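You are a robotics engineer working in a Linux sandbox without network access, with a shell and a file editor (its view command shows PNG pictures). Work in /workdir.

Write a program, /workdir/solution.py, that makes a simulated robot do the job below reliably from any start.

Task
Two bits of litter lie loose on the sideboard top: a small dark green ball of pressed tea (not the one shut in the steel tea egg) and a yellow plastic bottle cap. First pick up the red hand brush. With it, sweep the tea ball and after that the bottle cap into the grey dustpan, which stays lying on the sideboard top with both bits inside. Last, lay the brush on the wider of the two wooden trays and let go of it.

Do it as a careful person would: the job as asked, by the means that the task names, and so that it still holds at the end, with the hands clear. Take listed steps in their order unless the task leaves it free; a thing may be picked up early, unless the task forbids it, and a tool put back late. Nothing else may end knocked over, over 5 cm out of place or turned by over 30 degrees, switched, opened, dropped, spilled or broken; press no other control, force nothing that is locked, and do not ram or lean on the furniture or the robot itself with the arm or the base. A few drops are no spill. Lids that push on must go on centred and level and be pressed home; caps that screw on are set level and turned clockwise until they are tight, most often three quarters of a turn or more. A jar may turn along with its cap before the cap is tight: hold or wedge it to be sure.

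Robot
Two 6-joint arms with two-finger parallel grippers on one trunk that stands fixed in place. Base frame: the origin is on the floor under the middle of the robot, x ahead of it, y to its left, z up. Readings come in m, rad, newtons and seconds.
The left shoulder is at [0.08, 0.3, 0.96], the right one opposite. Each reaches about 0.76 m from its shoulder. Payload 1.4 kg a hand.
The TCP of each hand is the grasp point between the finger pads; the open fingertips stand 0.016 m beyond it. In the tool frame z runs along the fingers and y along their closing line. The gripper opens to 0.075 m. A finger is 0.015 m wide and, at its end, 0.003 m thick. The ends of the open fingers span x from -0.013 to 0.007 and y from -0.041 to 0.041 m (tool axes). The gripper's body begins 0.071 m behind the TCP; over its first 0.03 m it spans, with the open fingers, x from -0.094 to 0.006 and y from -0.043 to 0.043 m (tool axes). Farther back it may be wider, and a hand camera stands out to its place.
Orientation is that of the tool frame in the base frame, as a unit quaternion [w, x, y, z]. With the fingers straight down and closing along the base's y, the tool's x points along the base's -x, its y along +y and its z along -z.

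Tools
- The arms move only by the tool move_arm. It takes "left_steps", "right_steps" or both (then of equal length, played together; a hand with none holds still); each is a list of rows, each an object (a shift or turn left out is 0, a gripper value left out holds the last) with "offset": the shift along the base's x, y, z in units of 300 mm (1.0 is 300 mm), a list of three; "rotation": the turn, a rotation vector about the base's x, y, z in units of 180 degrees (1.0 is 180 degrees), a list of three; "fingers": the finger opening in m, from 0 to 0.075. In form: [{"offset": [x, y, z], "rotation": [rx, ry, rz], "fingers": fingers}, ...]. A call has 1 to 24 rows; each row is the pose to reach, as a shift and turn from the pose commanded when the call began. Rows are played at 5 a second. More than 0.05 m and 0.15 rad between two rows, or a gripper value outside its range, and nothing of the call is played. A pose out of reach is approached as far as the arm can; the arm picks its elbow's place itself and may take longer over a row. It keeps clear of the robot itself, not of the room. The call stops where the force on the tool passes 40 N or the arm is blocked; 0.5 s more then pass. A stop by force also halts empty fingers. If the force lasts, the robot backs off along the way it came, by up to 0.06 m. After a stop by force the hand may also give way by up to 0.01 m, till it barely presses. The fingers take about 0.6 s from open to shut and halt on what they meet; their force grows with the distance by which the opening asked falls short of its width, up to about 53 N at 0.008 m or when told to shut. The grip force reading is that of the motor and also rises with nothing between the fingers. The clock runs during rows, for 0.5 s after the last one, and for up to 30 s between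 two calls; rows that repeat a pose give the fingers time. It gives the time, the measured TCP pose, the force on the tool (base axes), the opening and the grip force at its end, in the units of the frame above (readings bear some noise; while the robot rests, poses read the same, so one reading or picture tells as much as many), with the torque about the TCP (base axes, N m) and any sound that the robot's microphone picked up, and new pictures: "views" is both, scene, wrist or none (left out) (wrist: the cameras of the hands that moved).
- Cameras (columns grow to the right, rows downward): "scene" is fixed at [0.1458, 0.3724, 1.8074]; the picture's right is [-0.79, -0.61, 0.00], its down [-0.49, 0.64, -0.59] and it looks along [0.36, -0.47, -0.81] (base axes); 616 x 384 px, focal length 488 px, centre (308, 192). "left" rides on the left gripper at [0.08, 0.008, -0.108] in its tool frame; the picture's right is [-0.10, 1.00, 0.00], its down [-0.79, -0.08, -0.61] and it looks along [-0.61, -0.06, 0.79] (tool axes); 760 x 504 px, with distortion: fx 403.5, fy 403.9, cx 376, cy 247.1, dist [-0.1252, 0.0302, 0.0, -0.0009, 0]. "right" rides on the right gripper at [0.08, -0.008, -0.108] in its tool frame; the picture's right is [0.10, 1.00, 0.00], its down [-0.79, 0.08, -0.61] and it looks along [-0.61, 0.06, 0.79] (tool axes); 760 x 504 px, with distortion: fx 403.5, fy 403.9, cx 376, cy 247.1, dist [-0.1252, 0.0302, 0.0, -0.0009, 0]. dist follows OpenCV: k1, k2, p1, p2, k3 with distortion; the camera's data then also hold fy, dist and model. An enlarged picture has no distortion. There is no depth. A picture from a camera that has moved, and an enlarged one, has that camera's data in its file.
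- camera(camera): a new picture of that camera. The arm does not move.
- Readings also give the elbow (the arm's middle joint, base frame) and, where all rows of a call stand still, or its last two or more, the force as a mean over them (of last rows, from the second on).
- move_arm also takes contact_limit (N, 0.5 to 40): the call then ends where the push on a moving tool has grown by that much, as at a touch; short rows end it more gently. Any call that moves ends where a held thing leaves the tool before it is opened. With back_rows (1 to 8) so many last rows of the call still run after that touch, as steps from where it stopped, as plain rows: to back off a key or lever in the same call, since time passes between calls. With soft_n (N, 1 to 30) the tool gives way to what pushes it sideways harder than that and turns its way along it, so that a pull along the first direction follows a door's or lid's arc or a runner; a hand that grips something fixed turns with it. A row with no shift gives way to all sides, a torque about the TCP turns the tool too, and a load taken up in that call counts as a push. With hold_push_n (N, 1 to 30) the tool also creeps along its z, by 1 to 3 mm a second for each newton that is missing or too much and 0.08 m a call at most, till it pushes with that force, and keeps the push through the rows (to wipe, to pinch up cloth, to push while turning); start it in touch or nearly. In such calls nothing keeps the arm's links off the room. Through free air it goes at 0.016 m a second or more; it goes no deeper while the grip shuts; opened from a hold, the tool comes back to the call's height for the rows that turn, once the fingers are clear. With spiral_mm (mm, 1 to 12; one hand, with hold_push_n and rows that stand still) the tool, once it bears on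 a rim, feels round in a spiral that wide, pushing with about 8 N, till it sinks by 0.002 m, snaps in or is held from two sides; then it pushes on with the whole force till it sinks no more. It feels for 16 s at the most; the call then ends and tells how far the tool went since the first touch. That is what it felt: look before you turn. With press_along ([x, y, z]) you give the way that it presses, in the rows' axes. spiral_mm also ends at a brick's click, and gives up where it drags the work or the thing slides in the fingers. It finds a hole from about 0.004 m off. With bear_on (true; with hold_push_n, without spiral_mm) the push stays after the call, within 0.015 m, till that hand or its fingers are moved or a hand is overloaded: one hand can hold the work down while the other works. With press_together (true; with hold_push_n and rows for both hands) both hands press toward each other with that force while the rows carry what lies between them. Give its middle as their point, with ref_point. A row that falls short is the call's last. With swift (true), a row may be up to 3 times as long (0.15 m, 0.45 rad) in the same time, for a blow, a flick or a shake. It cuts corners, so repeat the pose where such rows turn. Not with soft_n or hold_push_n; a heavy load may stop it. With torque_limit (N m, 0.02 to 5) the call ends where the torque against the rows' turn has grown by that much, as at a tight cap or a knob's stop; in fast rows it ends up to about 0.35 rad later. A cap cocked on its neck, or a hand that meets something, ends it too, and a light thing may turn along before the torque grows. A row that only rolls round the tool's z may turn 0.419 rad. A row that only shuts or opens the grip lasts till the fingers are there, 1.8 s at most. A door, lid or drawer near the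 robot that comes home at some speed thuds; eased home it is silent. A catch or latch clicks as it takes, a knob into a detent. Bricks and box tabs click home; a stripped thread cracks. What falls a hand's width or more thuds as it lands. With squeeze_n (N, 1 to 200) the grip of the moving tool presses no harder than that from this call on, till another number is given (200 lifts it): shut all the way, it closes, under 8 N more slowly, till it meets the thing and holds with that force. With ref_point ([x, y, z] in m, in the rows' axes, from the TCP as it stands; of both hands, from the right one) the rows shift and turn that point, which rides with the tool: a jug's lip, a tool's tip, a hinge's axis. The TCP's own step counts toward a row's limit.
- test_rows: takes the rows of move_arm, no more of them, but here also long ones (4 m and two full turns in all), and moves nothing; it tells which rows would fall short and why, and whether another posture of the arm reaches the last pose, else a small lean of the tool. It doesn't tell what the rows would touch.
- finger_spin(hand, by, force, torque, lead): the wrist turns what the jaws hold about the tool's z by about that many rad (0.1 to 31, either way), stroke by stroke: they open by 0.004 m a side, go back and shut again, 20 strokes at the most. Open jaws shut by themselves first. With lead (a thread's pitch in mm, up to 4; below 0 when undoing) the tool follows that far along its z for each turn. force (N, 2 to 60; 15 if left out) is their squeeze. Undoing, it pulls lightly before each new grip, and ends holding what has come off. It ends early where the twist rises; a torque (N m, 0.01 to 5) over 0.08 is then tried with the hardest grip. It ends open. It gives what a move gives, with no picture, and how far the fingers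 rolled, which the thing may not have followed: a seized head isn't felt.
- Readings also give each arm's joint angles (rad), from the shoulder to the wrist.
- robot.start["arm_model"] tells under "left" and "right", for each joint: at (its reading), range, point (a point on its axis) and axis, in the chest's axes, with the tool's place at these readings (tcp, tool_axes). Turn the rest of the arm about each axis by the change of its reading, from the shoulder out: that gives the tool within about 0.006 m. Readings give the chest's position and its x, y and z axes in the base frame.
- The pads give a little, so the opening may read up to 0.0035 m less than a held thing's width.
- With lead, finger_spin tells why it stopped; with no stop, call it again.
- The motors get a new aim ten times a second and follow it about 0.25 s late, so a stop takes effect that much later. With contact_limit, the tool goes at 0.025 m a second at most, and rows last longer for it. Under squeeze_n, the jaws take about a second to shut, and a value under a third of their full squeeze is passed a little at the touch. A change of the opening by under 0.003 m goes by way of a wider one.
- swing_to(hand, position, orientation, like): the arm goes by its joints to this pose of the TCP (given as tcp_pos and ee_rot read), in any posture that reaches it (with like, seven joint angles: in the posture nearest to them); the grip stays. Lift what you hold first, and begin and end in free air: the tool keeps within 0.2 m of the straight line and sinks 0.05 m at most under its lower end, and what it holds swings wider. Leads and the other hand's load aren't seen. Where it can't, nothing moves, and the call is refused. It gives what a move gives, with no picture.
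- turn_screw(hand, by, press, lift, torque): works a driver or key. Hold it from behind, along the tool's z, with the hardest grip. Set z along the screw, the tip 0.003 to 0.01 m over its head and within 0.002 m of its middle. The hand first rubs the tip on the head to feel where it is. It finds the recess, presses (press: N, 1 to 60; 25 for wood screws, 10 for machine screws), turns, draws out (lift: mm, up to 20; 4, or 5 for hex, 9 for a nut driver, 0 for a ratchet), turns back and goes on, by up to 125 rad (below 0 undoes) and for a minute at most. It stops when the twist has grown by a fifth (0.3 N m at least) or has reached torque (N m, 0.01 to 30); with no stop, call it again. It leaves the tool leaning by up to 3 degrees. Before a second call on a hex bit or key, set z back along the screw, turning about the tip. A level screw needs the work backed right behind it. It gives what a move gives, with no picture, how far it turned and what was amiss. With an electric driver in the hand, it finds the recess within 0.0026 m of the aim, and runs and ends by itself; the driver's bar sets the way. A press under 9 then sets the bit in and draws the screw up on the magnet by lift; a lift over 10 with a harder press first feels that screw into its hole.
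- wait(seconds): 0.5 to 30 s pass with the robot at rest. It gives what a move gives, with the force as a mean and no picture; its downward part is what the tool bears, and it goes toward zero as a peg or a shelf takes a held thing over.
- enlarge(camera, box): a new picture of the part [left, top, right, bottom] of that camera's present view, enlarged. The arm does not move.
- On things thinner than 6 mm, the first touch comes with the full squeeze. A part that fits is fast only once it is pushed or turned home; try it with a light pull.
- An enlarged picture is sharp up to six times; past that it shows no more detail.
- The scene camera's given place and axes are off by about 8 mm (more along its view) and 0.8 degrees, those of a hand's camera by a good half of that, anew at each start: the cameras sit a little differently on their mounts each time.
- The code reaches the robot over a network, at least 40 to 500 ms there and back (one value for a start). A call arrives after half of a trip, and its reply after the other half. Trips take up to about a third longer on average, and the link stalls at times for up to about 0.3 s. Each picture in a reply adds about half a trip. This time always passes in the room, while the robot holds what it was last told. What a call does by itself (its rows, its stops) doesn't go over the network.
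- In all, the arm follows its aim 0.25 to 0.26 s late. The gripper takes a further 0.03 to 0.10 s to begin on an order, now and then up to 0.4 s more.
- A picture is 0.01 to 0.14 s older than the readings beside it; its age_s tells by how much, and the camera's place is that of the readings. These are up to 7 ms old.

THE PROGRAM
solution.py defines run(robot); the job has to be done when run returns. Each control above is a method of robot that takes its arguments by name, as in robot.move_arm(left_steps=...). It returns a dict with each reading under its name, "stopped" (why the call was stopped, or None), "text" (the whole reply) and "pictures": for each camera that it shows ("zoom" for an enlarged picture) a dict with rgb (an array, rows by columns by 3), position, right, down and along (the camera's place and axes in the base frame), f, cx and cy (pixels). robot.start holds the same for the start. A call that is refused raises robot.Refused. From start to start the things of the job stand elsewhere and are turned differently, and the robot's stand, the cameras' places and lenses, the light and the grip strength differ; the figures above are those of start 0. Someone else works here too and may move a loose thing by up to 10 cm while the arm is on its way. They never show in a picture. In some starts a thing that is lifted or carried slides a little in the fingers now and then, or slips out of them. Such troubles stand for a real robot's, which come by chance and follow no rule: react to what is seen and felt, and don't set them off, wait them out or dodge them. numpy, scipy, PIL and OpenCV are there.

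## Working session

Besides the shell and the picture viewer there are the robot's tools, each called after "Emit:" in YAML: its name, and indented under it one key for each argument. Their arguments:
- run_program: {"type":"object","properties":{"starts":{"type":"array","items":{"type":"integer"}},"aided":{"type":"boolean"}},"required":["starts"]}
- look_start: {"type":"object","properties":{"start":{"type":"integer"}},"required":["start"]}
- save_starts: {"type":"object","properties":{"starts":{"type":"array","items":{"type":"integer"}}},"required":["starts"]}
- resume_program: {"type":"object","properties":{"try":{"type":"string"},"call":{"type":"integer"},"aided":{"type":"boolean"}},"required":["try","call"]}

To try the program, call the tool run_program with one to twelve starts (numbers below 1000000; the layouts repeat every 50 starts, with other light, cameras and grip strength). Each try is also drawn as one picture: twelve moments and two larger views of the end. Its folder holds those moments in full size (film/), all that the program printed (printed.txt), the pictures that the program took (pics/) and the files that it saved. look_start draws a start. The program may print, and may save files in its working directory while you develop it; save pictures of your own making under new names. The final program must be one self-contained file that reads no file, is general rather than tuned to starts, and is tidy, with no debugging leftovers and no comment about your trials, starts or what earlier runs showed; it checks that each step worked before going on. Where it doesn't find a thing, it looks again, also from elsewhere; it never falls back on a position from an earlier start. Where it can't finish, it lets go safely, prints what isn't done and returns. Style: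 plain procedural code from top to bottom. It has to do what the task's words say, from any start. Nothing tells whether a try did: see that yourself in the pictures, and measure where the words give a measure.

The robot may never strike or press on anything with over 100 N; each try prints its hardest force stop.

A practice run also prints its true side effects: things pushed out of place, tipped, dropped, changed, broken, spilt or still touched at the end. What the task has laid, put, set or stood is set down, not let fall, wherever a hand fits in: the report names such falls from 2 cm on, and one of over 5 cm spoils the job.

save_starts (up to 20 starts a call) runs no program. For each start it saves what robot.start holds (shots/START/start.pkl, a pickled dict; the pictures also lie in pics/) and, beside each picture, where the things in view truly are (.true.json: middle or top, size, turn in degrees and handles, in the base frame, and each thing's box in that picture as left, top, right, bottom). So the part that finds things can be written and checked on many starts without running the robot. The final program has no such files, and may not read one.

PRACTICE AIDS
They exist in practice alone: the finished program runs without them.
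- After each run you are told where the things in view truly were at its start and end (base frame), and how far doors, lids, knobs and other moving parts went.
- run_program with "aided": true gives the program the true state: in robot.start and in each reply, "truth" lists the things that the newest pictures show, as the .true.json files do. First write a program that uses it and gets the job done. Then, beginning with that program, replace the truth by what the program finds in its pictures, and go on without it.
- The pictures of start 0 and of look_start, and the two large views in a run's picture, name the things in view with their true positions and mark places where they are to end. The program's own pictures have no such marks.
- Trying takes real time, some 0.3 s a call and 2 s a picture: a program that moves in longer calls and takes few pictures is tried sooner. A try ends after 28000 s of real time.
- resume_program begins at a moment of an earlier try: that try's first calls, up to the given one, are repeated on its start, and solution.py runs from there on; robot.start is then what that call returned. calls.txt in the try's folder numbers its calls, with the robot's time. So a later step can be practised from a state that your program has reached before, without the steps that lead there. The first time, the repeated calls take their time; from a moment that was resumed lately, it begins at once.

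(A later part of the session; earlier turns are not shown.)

View /workdir/dev/m0.jpg

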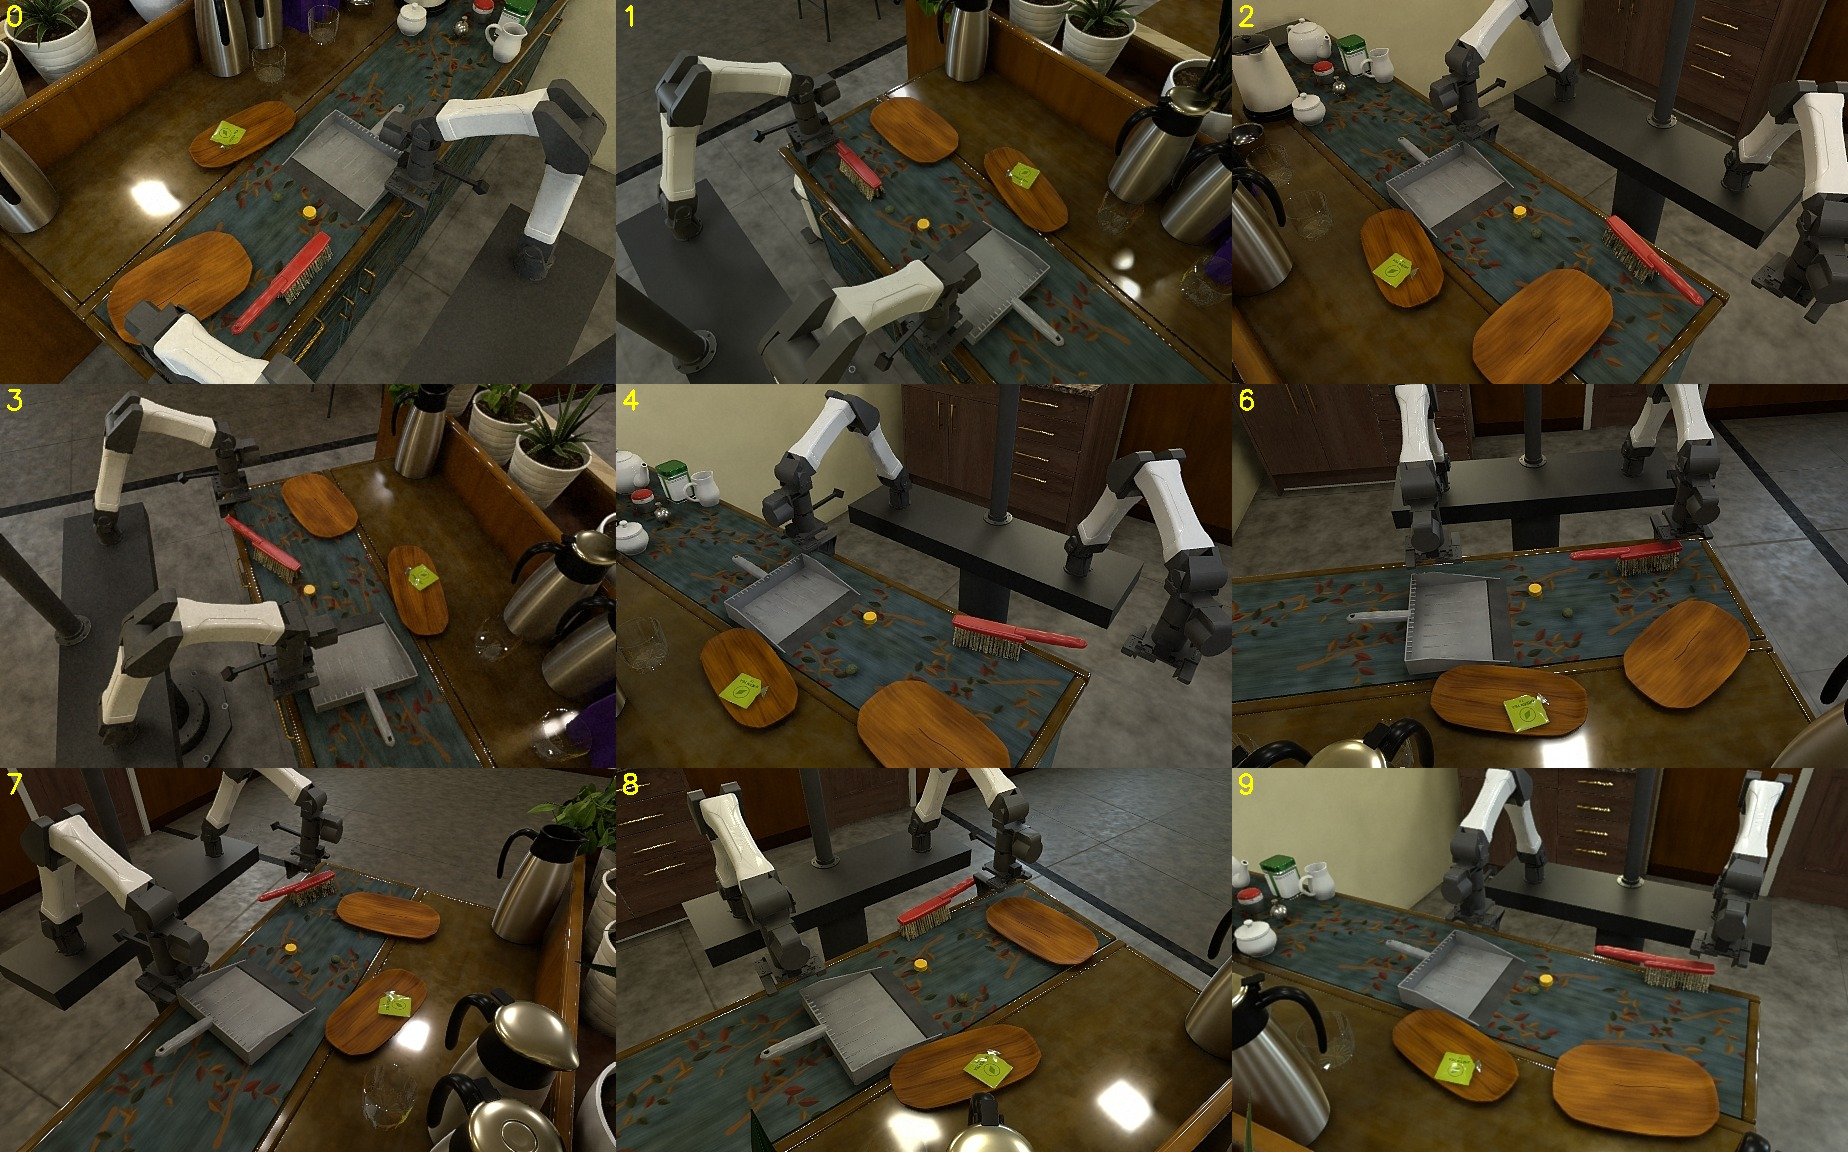

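View /workdir/dev/m1.jpg

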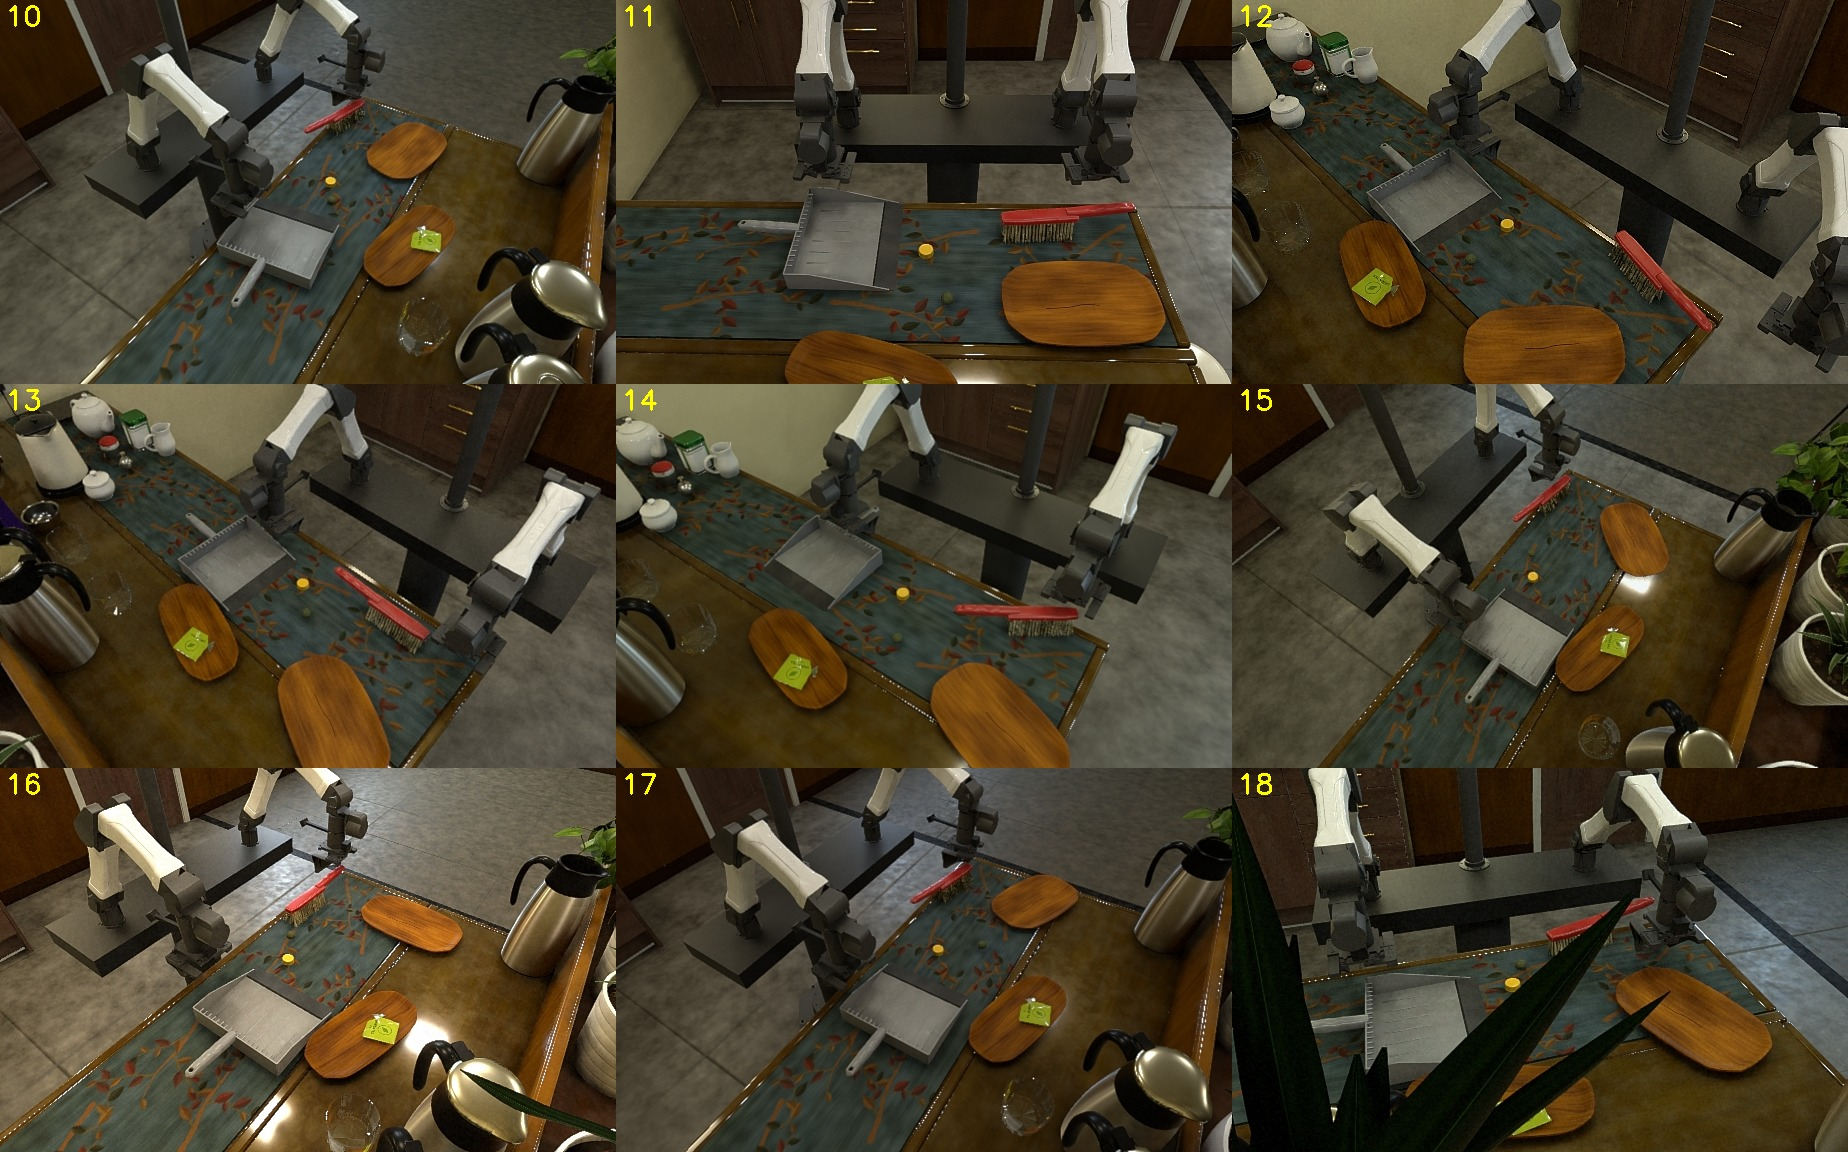

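View /workdir/dev/m2.jpg

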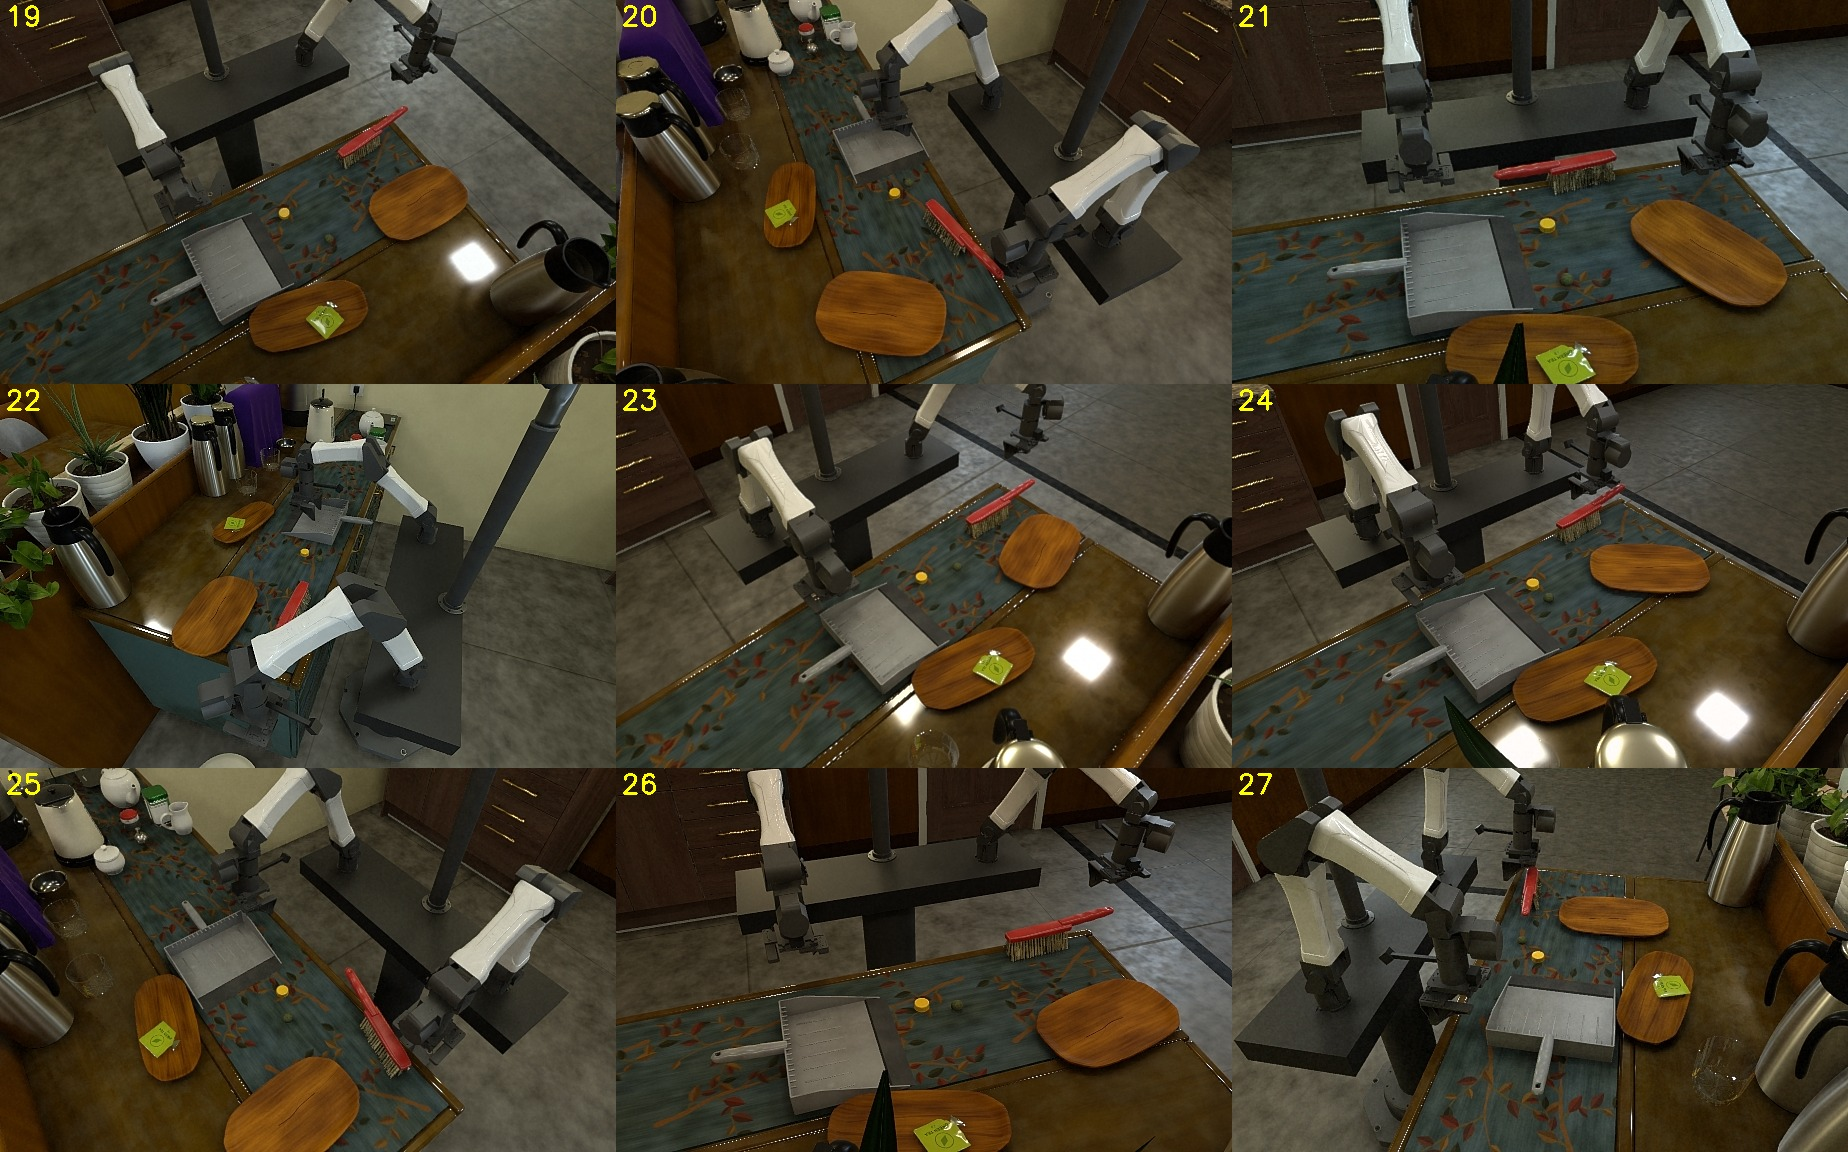

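```bash
cd /workdir; cat > kin.py <<'E'
import numpy as np
from scipy.spatial.transform import Rotation as Rot
def rv(v): return Rot.from_rotvec(v).as_matrix()
def rz(a): return rv([0,0,a])
def ry(a): return rv([0,a,0])
def rx(a): return rv([a,0,0])
DOWN=np.diag([-1.,1,-1])
def quat(q): return Rot.from_quat([q[1],q[2],q[3],q[0]]).as_matrix()
def toolR(yaw,tilt,side=0): return rz(yaw)@rx(side)@ry(-tilt)@DOWN
def fk(m,q):
    R=np.eye(3); t=np.zeros(3)
    for a,p,ax,v in zip(m['at'],m['point'],m['axis'],q):
        r=rv(np.array(ax)*(v-a)); p=np.array(p)
        t=t+R@(p-r@p); R=R@r
    return R@np.array(m['tcp'])+t+[0,0,.96], R@np.array(m['tool_axes']).T
def ik(hand,p,R):
    """returns q(6), margin(m of stretch)"""
    w=p+R@np.array([-0.044,0,-0.1665])-np.array([0.06,0.3 if hand=='left' else -0.3,0.96])
    q1=np.arctan2(w[1],w[0]); r=np.hypot(w[0],w[1])-0.02
    A=rz(-q1)@R; z=A[:,2]
    pitch=np.arctan2(z[0],z[2])%(2*np.pi)
    q5=np.arcsin(z[1])
    B=(ry(pitch)@rx(-q5)).T@A
    q6=np.arctan2(B[1,0],B[0,0])
    a=r-0.074*np.sin(pitch); b=w[2]-0.074*np.cos(pitch)
    d=np.hypot(a,b); L1,L2=0.264,0.2522
    e=np.arccos(np.clip((d*d-L1*L1-L2*L2)/(2*L1*L2),-1,1))
    q2=np.arctan2(a,b)-np.arctan2(L2*np.sin(e),L1+L2*np.cos(e))
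    q3=e+0.2405
    return np.array([q1,q2,q3,pitch-q2-q3,q5,q6]),L1+L2-d
def ok(hand,p,R):
    q,m=ik(hand,p,R)
    return m>0.008 and abs(q[3])<1.48 and abs(q[4])<1.45 and abs(q[5])<2.0 and q[2]<2.9
class Bot:
    def __init__(s,robot):
        s.r=robot; s.last=robot.start
        s.cmd={h:s.pose(h) for h in('left','right')}
    def pose(s,h): return np.array(s.last[h+'_tcp_pos']),quat(s.last[h+'_ee_rot'])
    def go(s,h,p,R=None,fingers=None,step=0.03,hold=0,**kw):
        p0,R0=s.cmd[h]; p=np.array(p,float)
        if R is None: R=R0
        w=Rot.from_matrix(R@R0.T).as_rotvec(); d=p-p0
        n=int(max(1,np.ceil(np.linalg.norm(d)/step),np.ceil(np.linalg.norm(w)/0.12)))
        k=0
        while k<n:
            m=min(n-k,24-hold)
            rows=[{'offset':list(d*(i+1)/n/0.3),'rotation':list(w*(i+1)/n/np.pi)} for i in range(m)]
            rows+=[dict(rows[-1]) for _ in range(hold)]
            if fingers is not None:
                for r in rows: r['fingers']=fingers
            s.last=s.r.move_arm(**{h+'_steps':rows},**kw); k+=m
            if s.last['stopped']:
                print('STOP',s.last['stopped']); s.cmd[h]=s.pose(h); return s.last
        s.cmd[h]=(p,R); return s.last
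    def err(s,h):
        p,R=s.pose(h); return np.round((p-s.cmd[h][0])*1000,1),np.round(np.degrees(Rot.from_matrix(R@s.cmd[h][1].T).as_rotvec()),1)
E
python3 - <<'E'
import pickle,numpy as np
from kin import *
for i in (0,2):
  s=pickle.load(open(f'/workdir/shots/{i}/start.pkl','rb'))
  for h in ('left','right'):
    m=s['arm_model'][h]
    q=[0.3,0.7,0,1.2,0.5,1.9,0.6]
    p,R=fk(m,q); print(h,p,ik(h,p,R))
E
cat > solution.py <<'E'
import sys; sys.path.insert(0,'/workdir')
import numpy as np, pickle, os
from kin import *
def run(robot):
    print(os.getcwd())
    b=Bot(robot); T={t['name']:t for t in robot.start['truth']} if isinstance(robot.start['truth'],list) else robot.start['truth']
    print(robot.start['truth'])
    log=[]
    for h,s in(('left',1),('right',-1)):
        p,R=b.cmd[h]; b.go(h,p+[0,0,0.2]); print(b.err(h)); b.go(h,[0.28,0.45*s,1.1],DOWN); print(b.err(h))
    print(b.last['text'])
    r=robot.camera(camera='scene'); log.append(r); print(r.keys(), r['text'])
    T={t['name']:t for t in r['truth']}
    for n in ('hand brush','pressed tea nugget','dustpan','wide wooden tray'):
        l,t,rr,bb=T[n]['box']; cx,cy=(l+rr)/2,(t+bb)/2; w=max(103,rr-l,(bb-t)*1.6)/2
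        r=robot.enlarge(camera='scene',box=[cx-w,cy-w/1.6,cx+w,cy+w/1.6]); log.append(r)
        print(r['text'],{k:(v if k!='rgb' else v.shape) for k,v in r['pictures']['zoom'].items()})
    for h,p,yaw,tilt in [('right',[0.42,-0.2,1.05],0.3,0),('right',[0.45,-0.15,1.0],0.3,0),('right',[0.42,-0.2,1.05],1.2,0),('right',[0.42,-0.15,1.05],-0.8,0),('right',[0.42,-0.2,0.97],0,0.5),('right',[0.38,-0.2,1.05],0.3,-0.3),('right',[0.42,-0.05,1.0],0.9,0.4),('right',[0.28,-0.45,1.1],0,0),
        ('left',[0.4,0.1,1.05],-0.3,0),('left',[0.34,0.08,0.96],0,0.5),('left',[0.44,0.2,1.0],-1.57,0.5),('left',[0.48,0.2,1.0],0,0.2),('left',[0.5,0.0,1.0],-0.7,0.6)]:
        R=toolR(yaw,tilt); print(h,p,ok(h,np.array(p),R),np.round(ik(h,np.array(p),R)[0],2))
        r=b.go(h,p,R,views='wrist'); log.append(r); print('   ',b.err(h),r[h+'_joint angles'],r[h+'_wrist_force'])
    pickle.dump(log,open('log.pkl','wb'))
E
```

```text
left [0.61944029 0.15853591 0.93840129] (array([-0.30026997,  0.69969652,  1.20030977,  0.50014788,  0.32933787,
       -0.60010596]), np.float64(0.05827814103654694))
right [ 0.61937326 -0.15863293  0.93836196] (array([ 0.30014358,  0.69923562,  1.20129838,  0.49953884, -0.32934117,
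        0.60012417]), np.float64(0.05839593290227618))
left [0.61949428 0.15858332 0.93843997] (array([-0.30016873,  0.69971522,  1.20025596,  0.4999775 ,  0.32934332,
       -0.60008042]), np.float64(0.05827173240208533))
right [ 0.61949247 -0.1586466   0.93840595] (array([ 0.30007937,  0.69970698,  1.20037265,  0.49992981, -0.32940842,
        0.60007799]), np.float64(0.05828563043359497))
```

Emit:
run_program:
  starts: [0]
  aided: true

```text
start 0: the program crashed; ended at 7 s after 5 calls; force stops 0; side effects: none; picture: runs/003_start0/film.png
truly, at the start (base frame, m): hand brush middle [0.441, 0.07, 0.889], turned -91.0 degrees; pressed tea nugget middle [0.607, -0.108, 0.859], turned -28.0 degrees; dustpan middle [0.528, -0.342, 0.882], turned 85.0 degrees; lid middle [0.52, -0.12, 0.856], turned -90.0 degrees; wide wooden tray middle [0.617, 0.19, 0.859], turned -108.0 degrees; middle left sideboard drawer middle [0.537, -0.389, 0.715], slid to 0.0 (shut 0.0, open 0.32); far left sideboard drawer middle [0.537, 0.094, 0.715], slid to 0.0 (shut 0.0, open 0.32)
truly, at the end (base frame, m): hand brush middle [0.441, 0.07, 0.889], turned -91.0 degrees; pressed tea nugget middle [0.607, -0.108, 0.859], turned -28.0 degrees; dustpan middle [0.528, -0.342, 0.882], turned 85.0 degrees; lid middle [0.52, -0.12, 0.856], turned -90.0 degrees; wide wooden tray middle [0.617, 0.19, 0.859], turned -108.0 degrees; middle left sideboard drawer middle [0.537, -0.389, 0.715], slid to 0.0 (shut 0.0, open 0.32)
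truly, parts that move: middle left sideboard drawer slides from 0 (shut) to 320 (open) mm: 0 at the start, 0 to 0 on the way, 0 at the end; far left sideboard drawer slides from 0 (shut) to 320 (open) mm: 0 at the start, 0 to 0 on the way, 0 at the end
: 0, 'foot_top_z': [0.85, 0.867]}, {'name': 'dustpan', 'centre': [0.528, -0.342, 0.882], 'size': [0.343, 0.245, 0.064], 'yaw': 85.0, 'tilt': 0, 'foot_top_z': [0.85, 0.914], 'handles': [[0.519, -0.46, 0.899]]}, {'name': 'lid', 'centre': [0.52, -0.12, 0.856], 'size': [0.032, 0.032, 0.013], 'yaw': -90.0, 'tilt': 0, 'foot_top_z': [0.85, 0.863]}, {'name': 'wide wooden tray', 'centre': [0.617, 0.19, 0.859], 'size': [0.3, 0.188, 0.018], 'yaw': -108.0, 'tilt': 0, 'foot_top_z': [0.85, 0.868]}, {'name': 'middle left sideboard drawer', 'centre': [0.537, -0.389, 0.715], 'handles': [[0.356, -0.389, 0.735]], 'moves': 'slides', 'axis': [-1.0, 0.0, 0.0], 'now': 0.0, 'shut_open': [0.0, 0.32]}, {'name': 'far left sideboard drawer', 'centre': [0.537, 0.094, 0.715], 'handles': [[0.356, 0.094, 0.735]], 'moves': 'slides', 'axis': [-1.0, 0.0, 0.0], 'now': 0.0, 'shut_open': [0.0, 0.32]}]
(array([ -2. ,   0.5, -74.4]), array([-0. , -0.2,  0.1]))
(array([ -0.8,   0.2, -78.1]), array([0. , 0.3, 0.2]))
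(array([ -1.9,  -0.2, -52.7]), array([-0. ,  0.6, -0.1]))
(array([ 22.5, 119. , -65.2]), array([ 0.3, -0.5,  0.3]))
time: 6.8
left_tcp_pos: [0.2791, 0.4501, 1.0218]
left_ee_rot: [-0.003, -0.002, 1.0, 0.0]
left_wrist_force: [3.6, 1.2, 2.2]
left_torque: [0.02, 0.01, 0.05]
left_width: 0.075
left_grasp_force: 0.0
left_joint angles: [-0.518, 0.134, 0.0, 1.517, 1.496, 1.573, -0.515]
left_elbow: [0.1081, 0.327, 1.2221]
right_tcp_pos: [0.3025, -0.331, 1.0348]
right_ee_rot: [0.004, -0.003, 1.0, 0.003]
right_wrist_force: [3.4, 0.6, 2.4]
right_torque: [0.02, -0.01, -0.04]
right_width: 0.075
right_grasp_force: 0.1
right_joint angles: [-0.11, 0.072, 0.0, 1.531, 1.531, 1.564, -0.117]
right_elbow: [0.0991, -0.3041, 1.2232]
right hand out of reach, approached as far as the arm can: row 2 (row 2: joint 4 at its end (1 is at the shoulder); short by 0.017 m and 0.0 rad)
right joints allow a turn about the tool's z of: [2.094, -1.745]
chest position: [-0.0001, 0.0, 0.96]
chest axes: [[1.0, 0.0, 0.0], [0.0, 1.0, 0.0], [0.0, 0.0, 1.0]]
dict_keys(['stopped', 'text', 'taken', 'truth', 'pictures']) taken
Traceback (most recent call last):
  File "solution.py", line 15, in run
    l,t,rr,bb=T[n]['box']; cx,cy=(l+rr)/2,(t+bb)/2; w=max(103,rr-l,(bb-t)*1.6)/2
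              ~~~~^^^^^^^
KeyError: 'box'
```

```bash
cd /workdir; cat >> kin.py <<'E'
def proj(c,P):
    d=np.asarray(P,float)-c['position']; z=d@c['along']
    x,y=d@c['right']/z,d@c['down']/z
    if 'dist' in c:
        k1,k2,p1,p2,k3=c['dist']; r=x*x+y*y; g=1+k1*r+k2*r*r+k3*r**3
        x,y=x*g+2*p1*x*y+p2*(r+2*x*x),y*g+p1*(r+2*y*y)+2*p2*x*y
    return np.stack([c['cx']+c['f']*x,c['cy']+c.get('fy',c['f'])*y],-1)
def zoom(robot,P,rad):
    c=robot.start['pictures']['scene']; cx,cy=proj(c,P); w=max(51.5,rad*c['f']/np.linalg.norm(np.array(P)-c['position']))
    return robot.enlarge(camera='scene',box=[float(v) for v in(cx-w,cy-w/1.6,cx+w,cy+w/1.6)])
E
cat > solution.py <<'E'
import sys; sys.path.insert(0,'/workdir')
import numpy as np, pickle, os
from kin import *
def run(robot):
    print(os.getcwd())
    b=Bot(robot)
    log=[]
    for h,s in(('left',1),('right',-1)):
        p,R=b.cmd[h]; b.go(h,p+[0,0,0.11]); print(b.err(h)); b.go(h,[0.25,0.45*s,1.02],toolR(0.6*s,0)); print(b.err(h))
    r=robot.camera(camera='scene'); log.append(r)
    T={t['name']:t for t in r['truth']}
    for n,rad in (('hand brush',.2),('pressed tea nugget',.05),('dustpan',.25),('wide wooden tray',.25),('lid',.5)):
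        r=zoom(robot,T[n]['centre'],rad); log.append(r)
        print({k:(v if k!='rgb' else v.shape) for k,v in r['pictures']['zoom'].items()})
    for h,p,yaw,tilt in [('right',[0.38,-0.2,1.0],0.3,0),('right',[0.45,-0.15,0.98],0.3,0.1),('right',[0.42,-0.2,1.0],1.2,0),('right',[0.42,-0.15,1.0],-0.8,0),('right',[0.38,-0.18,0.96],0,0.4),('right',[0.3,-0.2,0.98],0.3,-0.2),('right',[0.42,-0.05,1.0],0.9,0.4),('right',[0.25,-0.45,1.02],-0.6,0),
        ('left',[0.35,0.1,1.0],-0.3,0),('left',[0.34,0.08,0.96],0,0.5),('left',[0.44,0.2,1.0],-1.57,0.5),('left',[0.48,0.2,1.0],0,0.2),('left',[0.5,0.0,1.0],-0.7,0.6)]:
        R=toolR(yaw,tilt); print(h,p,ok(h,np.array(p),R),np.round(ik(h,np.array(p),R)[0],2))
        r=b.go(h,p,R,views='wrist',hold=2); log.append(r); print('   ',b.err(h),r[h+'_joint angles'],r[h+'_wrist_force'])
    pickle.dump(log,open('log.pkl','wb'))
E
```

```text
(no output)
```

Emit:
run_program:
  starts: [0]
  aided: true

```text
start 0: the program ran to its end; ended at 46 s after 23 calls; force stops 0; side effects: none; picture: runs/004_start0/film.png
truly, at the start (base frame, m): hand brush middle [0.441, 0.07, 0.889], turned -91.0 degrees; pressed tea nugget middle [0.607, -0.108, 0.859], turned -28.0 degrees; dustpan middle [0.528, -0.342, 0.882], turned 85.0 degrees; lid middle [0.52, -0.12, 0.856], turned -90.0 degrees; wide wooden tray middle [0.617, 0.19, 0.859], turned -108.0 degrees; middle left sideboard drawer middle [0.537, -0.389, 0.715], slid to 0.0 (shut 0.0, open 0.32); far left sideboard drawer middle [0.537, 0.094, 0.715], slid to 0.0 (shut 0.0, open 0.32)
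truly, at the end (base frame, m): hand brush middle [0.441, 0.07, 0.889], turned -91.0 degrees; pressed tea nugget middle [0.607, -0.108, 0.859], turned -28.0 degrees; dustpan middle [0.528, -0.342, 0.882], turned 85.0 degrees; lid middle [0.52, -0.12, 0.856], turned -90.0 degrees; wide wooden tray middle [0.617, 0.19, 0.859], turned -108.0 degrees; far left sideboard drawer middle [0.537, 0.094, 0.715], slid to 0.0 (shut 0.0, open 0.32); torn wrapper scrap middle [0.809, -0.145, 0.86], its own corners [[0.812, -0.157, 0.858], [0.793, -0.149, 0.858], [0.805, -0.142, 0.861], [0.822, -0.132, 0.858]], 100% lying open; narrow wooden tray middle [0.802, -0.207, 0.859], turned -105.0 degrees; empty tea wrapper middle [0.829, -0.181, 0.862], its own corners [[0.799, -0.169, 0.858], [0.806, -0.22, 0.862], [0.875, -0.202, 0.87], [0.859, -0.138, 0.861]], 100% lying open; middle left sideboard drawer middle [0.537, -0.389, 0.715], slid to 0.0 (shut 0.0, open 0.32)
truly, parts that move: middle left sideboard drawer slides from 0 (shut) to 320 (open) mm: 0 at the start, 0 to 0 on the way, 0 at the end; far left sideboard drawer slides from 0 (shut) to 320 (open) mm: 0 at the start, 0 to 0 on the way, 0 at the end
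 1.0] False [0.3  0.43 1.22 1.49 0.   0.  ]
    (array([0.2, 0.7, 0.2]), array([ 0.3, -0.3, -0.4])) [0.302, 0.424, 0.0, 1.227, 1.484, 1.567, 0.009] [-5.5, -1.9, -2.4]
right [0.45, -0.15, 0.98] False [ 0.36  0.72  0.83  1.49 -0.01  0.06]
    (array([-0.8, -0.3, -1.4]), array([ 0.4, -0.1, -0. ])) [0.361, 0.702, 0.0, 0.867, 1.466, 1.571, 0.063] [-4.9, -2.8, -2.2]
right [0.42, -0.2, 1.0] False [ 0.36  0.54  1.06  1.54  0.   -0.84]
    (array([ 1. ,  1. , -6.1]), array([ 0. ,  0.2, -0.5])) [0.36, 0.543, 0.0, 1.075, 1.525, 1.569, -0.831] [0.9, 0.5, -0.4]
right [0.42, -0.15, 1.0] False [0.29 0.57 1.01 1.56 0.   1.09]
    (array([ -2.1, -46.5,  -5.3]), array([-1.000e-01, -1.000e-01,  1.083e+02])) [0.36, 0.543, 0.0, 1.073, 1.525, 1.571, -0.73] [-3.2, -1.1, -3.0]
right [0.38, -0.18, 0.96] True [ 0.39  0.08  1.83  0.86 -0.15  0.36]
    (array([ -1.2, -47.2,  -2.7]), array([-41.3,  -0.1,  99.3])) [0.438, -0.099, 0.0, 2.1, 0.778, 1.728, -1.47] [3.3, 1.2, 1.9]
right [0.3, -0.2, 0.98] False [0.37 0.3  1.53 1.51 0.01 0.07]
    (array([ -2.7, -46.9,  -1.3]), array([ 20.2,   6.2, 105.9])) [0.386, 0.017, 0.0, 1.822, 1.497, 1.553, -1.801] [-3.6, -0.3, -2.1]
right [0.42, -0.05, 1.0] True [ 0.59  0.47  1.17  1.12  0.12 -0.29]
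    (array([-39.7, -96.5,  -8.4]), array([-24.8, -18.2,  91.7])) [0.522, 0.047, 0.0, 1.759, 1.129, 1.497, -2.047] [-2.6, -3.3, -2.8]
right [0.25, -0.45, 1.02] True [-0.66  0.06  1.6   1.48  0.   -0.06]
    (array([ -6.3, -10.2, -16.4]), array([  7.4,  -1.7, 113.7])) [-0.567, -0.077, 0.0, 1.801, 1.527, 1.545, -1.953] [-0.9, 2.7, -0.7]
left [0.35, 0.1, 1.0] False [-0.57  0.5   1.11  1.53  0.   -0.27]
    (array([0. , 2.2, 1.1]), array([-0.3, -0.3,  0.3])) [0.564, 0.487, 0.0, 1.129, 1.517, 1.569, 0.271] [-4.5, 2.8, -3.5]
left [0.34, 0.08, 0.96] True [-0.74  0.1   1.82  0.84  0.33 -0.68]
    (array([ 0.3,  0.7, -3. ]), array([ 0.5,  0.7, -0.2])) [0.74, 0.113, 0.0, 1.81, 0.848, 1.897, 0.674] [3.3, -2.4, 1.9]
left [0.44, 0.2, 1.0] True [-0.15  0.43  1.22  1.41 -0.49  1.4 ]
    (array([-1.6, -1.3,  2.4]), array([ 0.2, -0.1, -0.1])) [0.161, 0.419, 0.0, 1.223, 1.41, 1.082, -1.391] [-4.5, 0.3, -2.6]
left [0.48, 0.2, 1.0] True [-0.23  0.69  0.79  1.46  0.05 -0.22]
    (array([0. , 0. , 2.9]), array([-0.6, -0.6, -0.2])) [0.225, 0.675, 0.0, 0.808, 1.449, 1.607, 0.22] [-7.7, 0.5, -2.8]
left [0.5, 0.0, 1.0] True [-0.59  0.69  0.88  0.98 -0.06  0.09]
    (array([1.6, 4.5, 5.4]), array([-0. , -0.1,  0.4])) [0.578, 0.691, 0.0, 0.859, 0.993, 1.508, -0.094] [-4.2, 4.0, -3.6]
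```

```bash
cd /workdir/runs/004_start0; ls . pics; head -c 2500 printed.txt; echo; cat calls.txt | cut -c1-200 | sed -n 10,16p; python3 - <<'E'
import pickle
L=pickle.load(open('log.pkl','rb'))
for r in L[8:11]: print([l for l in r['text'].split('\n') if not l.startswith(('left_','chest'))])
print(L[9].keys())
E
```

```text
.:
calls.txt
film
film.png
log.pkl
pics
printed.txt
solution.py

pics:
000_left.json
000_left.png
000_right.json
000_right.png
000_scene.json
000_scene.png
006_scene.json
006_scene.png
007_zoom.json
007_zoom.png
008_zoom.json
008_zoom.png
009_zoom.json
009_zoom.png
010_zoom.json
010_zoom.png
011_zoom.json
011_zoom.png
012_right.json
012_right.png
013_right.json
013_right.png
015_right.json
015_right.png
016_right.json
016_right.png
017_right.json
017_right.png
019_right.json
019_right.png
020_right.json
020_right.png
021_right.json
021_right.png
023_left.json
023_left.png
024_left.json
024_left.png
026_left.json
026_left.png
027_left.json
027_left.png
029_left.json
029_left.png
/workdir/runs/004_start0
(array([-1.1,  0.6, -1.2]), array([ 0. ,  0.2, -0. ]))
(array([ 2.6,  0.7, -1. ]), array([ 0.3, -0.2, -0.1]))
(array([ 1.4,  0.1, -1. ]), array([-0. ,  0.8,  0. ]))
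(array([-0.3,  1.5, -0.2]), array([-0.1, -0.2, -0.1]))
{'position': array([0.1458, 0.3724, 1.8074]), 'right': array([-0.7911, -0.6116,  0.    ]), 'down': array([-0.4936,  0.6385, -0.5905]), 'along': array([ 0.3611, -0.4671, -0.8071]), 'f': 1552.4, 'cx': 384.3, 'cy': -127.4, 'age_s': 0.026, 'rgb': (384, 616, 3)}
{'position': array([0.1458, 0.3724, 1.8074]), 'right': array([-0.7911, -0.6116,  0.    ]), 'down': array([-0.4936,  0.6385, -0.5905]), 'along': array([ 0.3611, -0.4671, -0.8071]), 'f': 2907.0, 'cx': 486.3, 'cy': 127.6, 'age_s': 0.025, 'rgb': (384, 616, 3)}
{'position': array([0.1458, 0.3724, 1.8074]), 'right': array([-0.7911, -0.6116,  0.    ]), 'down': array([-0.4936,  0.6385, -0.5905]), 'along': array([ 0.3611, -0.4671, -0.8071]), 'f': 1511.0, 'cx': 141.3, 'cy': 314.0, 'age_s': 0.025, 'rgb': (384, 616, 3)}
{'position': array([0.1458, 0.3724, 1.8074]), 'right': array([-0.7911, -0.6116,  0.    ]), 'down': array([-0.4936,  0.6385, -0.5905]), 'along': array([ 0.3611, -0.4671, -0.8071]), 'f': 1321.2, 'cx': 646.1, 'cy': -81.0, 'age_s': 0.041, 'rgb': (384, 616, 3)}
{'position': array([0.1458, 0.3724, 1.8074]), 'right': array([-0.7911, -0.6116,  0.    ]), 'down': array([-0.4936,  0.6385, -0.5905]), 'along': array([ 0.3611, -0.4671, -0.8071]), 'f': 697.3, 'cx': 304.9, 'cy': 153.5, 'age_s': 0.034, 'rgb': (384, 616, 3)}
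right [0.38, -0.2, 1.0] False [0.3  0.43 1.22 1.49 0.   0.  ]
    (array([0.2, 0.7, 0.2]), array([ 0.3, -0.3, -0.4])) [0.302, 0.424, 0.0, 1.227, 1.484, 1.567, 0.009] [-5.5, -1.9, -2.4]
right [0.45, -0.15, 0.98] False [ 0.36  0.72  0.83  1.49 -0.01  0.06]
    (array([-0.8, -0.3, -1.4]), array([ 0.4, -0.1, -0. ])) [0.361, 0.702, 0.0, 0.867, 1.466, 1.571, 0.063] [-4.9, -2.8, -2.2]
right [0.42, -0.2, 1.0] False [ 0.36  0.54  1.06  1.54  0.   -0.84]
    (array([ 1. ,  1. , -6.1]), array([ 0. ,  0.2, -0.5])) [0.36, 0.543, 0.0, 1.075, 1.525, 1.569, -0.831] [0.9, 0.5, -0.4]
right [0.42, -0.15, 1.0] False [0.29 0.57 1.01 1.56 0.   1.09]
    (array([ -2.1, -46.5,  -5.3]), array([-1.000e-01, -1.000e-01,  1.083e+02])) [0.36, 0.543, 0.0, 1.073, 1.525, 1.571, -0.73] [-3.2, -1.1, -3.0]
right [0.38, -0.18, 0.96] True [ 0.39  0.08  1.83  0.86 -0.15  0.36]
    (array([ -1.2, -47.2,  -2.7]), array([-41.3,  -0.1,  99.3])) [0.438, -0.099, 0.0, 2.1, 0.778, 1.728, -1.47] [3.3, 1
10 9.2 s enlarge
11 12.4 s move_arm
12 14.2 s move_arm
13 17.0 s move_arm
14 18.2 s move_arm
15 21.1 s move_arm
16 23.5 s move_arm
['time: 17.0', 'right_tcp_pos: [0.421, -0.199, 0.9939]', 'right_ee_rot: [-0.001, -0.561, 0.828, 0.001]', 'right_wrist_force: [0.9, 0.5, -0.4]', 'right_mean force: [5.98, 2.52, 1.81]', 'right_torque: [0.03, -0.05, 0.0]', 'right_width: 0.075', 'right_grasp_force: 0.0', 'right_joint angles: [0.36, 0.543, 0.0, 1.075, 1.525, 1.569, -0.831]', 'right_elbow: [0.2062, -0.245, 1.1861]', "right joints allow a turn about the tool's z of: [0.0, -1.222]"]
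['time: 18.2', 'right_tcp_pos: [0.4179, -0.1965, 0.9947]', 'right_ee_rot: [0.001, -0.518, 0.855, 0.0]', 'right_wrist_force: [-3.2, -1.1, -3.0]', 'right_torque: [0.01, 0.01, 0.04]', 'right_width: 0.075', 'right_grasp_force: 0.1', 'right_joint angles: [0.36, 0.543, 0.0, 1.073, 1.525, 1.571, -0.73]', 'right_elbow: [0.2062, -0.245, 1.1861]', 'right hand out of reach, approached as far as the arm can: row 2 (row 2: joint 4 at its end (1 is at the shoulder); short by 0.004 m and 0.122 rad)', "right joints allow a turn about the tool's z of: [0.175, -1.222]"]
['time: 21.1', 'right_tcp_pos: [0.3788, -0.2272, 0.9573]', 'right_ee_rot: [-0.118, 0.791, -0.579, 0.156]', 'right_wrist_force: [3.3, 1.2, 1.9]', 'right_mean force: [3.56, 1.33, 1.36]', 'right_torque: [0.04, 0.06, -0.07]', 'right_width: 0.075', 'right_grasp_force: 0.1', 'right_joint angles: [0.438, -0.099, 0.0, 2.1, 0.778, 1.728, -1.47]', 'right_elbow: [0.054, -0.303, 1.2228]', "right joints allow a turn about the tool's z of: [3.665, -0.524]"]
dict_keys(['stopped', 'text', 'time', 'left_tcp_pos', 'left_ee_rot', 'left_wrist_force', 'left_torque', 'left_width', 'left_grasp_force', 'left_joint angles', 'left_elbow', 'right_tcp_pos', 'right_ee_rot', 'right_wrist_force', 'right_torque', 'right_width', 'right_grasp_force', 'right_joint angles', 'right_elbow', 'right hand out of reach, approached as far as the arm can', "right joints allow a turn about the tool's z of", 'chest position', 'chest axes', 'truth', 'pictures'])
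```

```bash
cd /workdir; cat > dev/mont.py <<'E'
import sys,cv2,numpy as np
out,cols,w=sys.argv[1],int(sys.argv[2]),int(sys.argv[3])
ims=[]
for f in sys.argv[4:]:
    im=cv2.imread(f); im=cv2.resize(im,(w,int(w*0.64)),interpolation=cv2.INTER_AREA if im.shape[1]>w else cv2.INTER_CUBIC); cv2.putText(im,f.split('/')[-1][:-4],(3,16),0,0.55,(0,255,255),1); ims.append(im)
while len(ims)%cols: ims.append(ims[0]*0)
cv2.imwrite(out,np.vstack([np.hstack(ims[i:i+cols]) for i in range(0,len(ims),cols)]),[1,92])
E
p=runs/004_start0/pics; python3 dev/mont.py dev/a.jpg 2 760 $p/00[789]_zoom.png $p/010_zoom.png; python3 dev/mont.py dev/b.jpg 3 600 $p/01[2357]_right.png $p/02*_left.png
```

```text
(no output)
```

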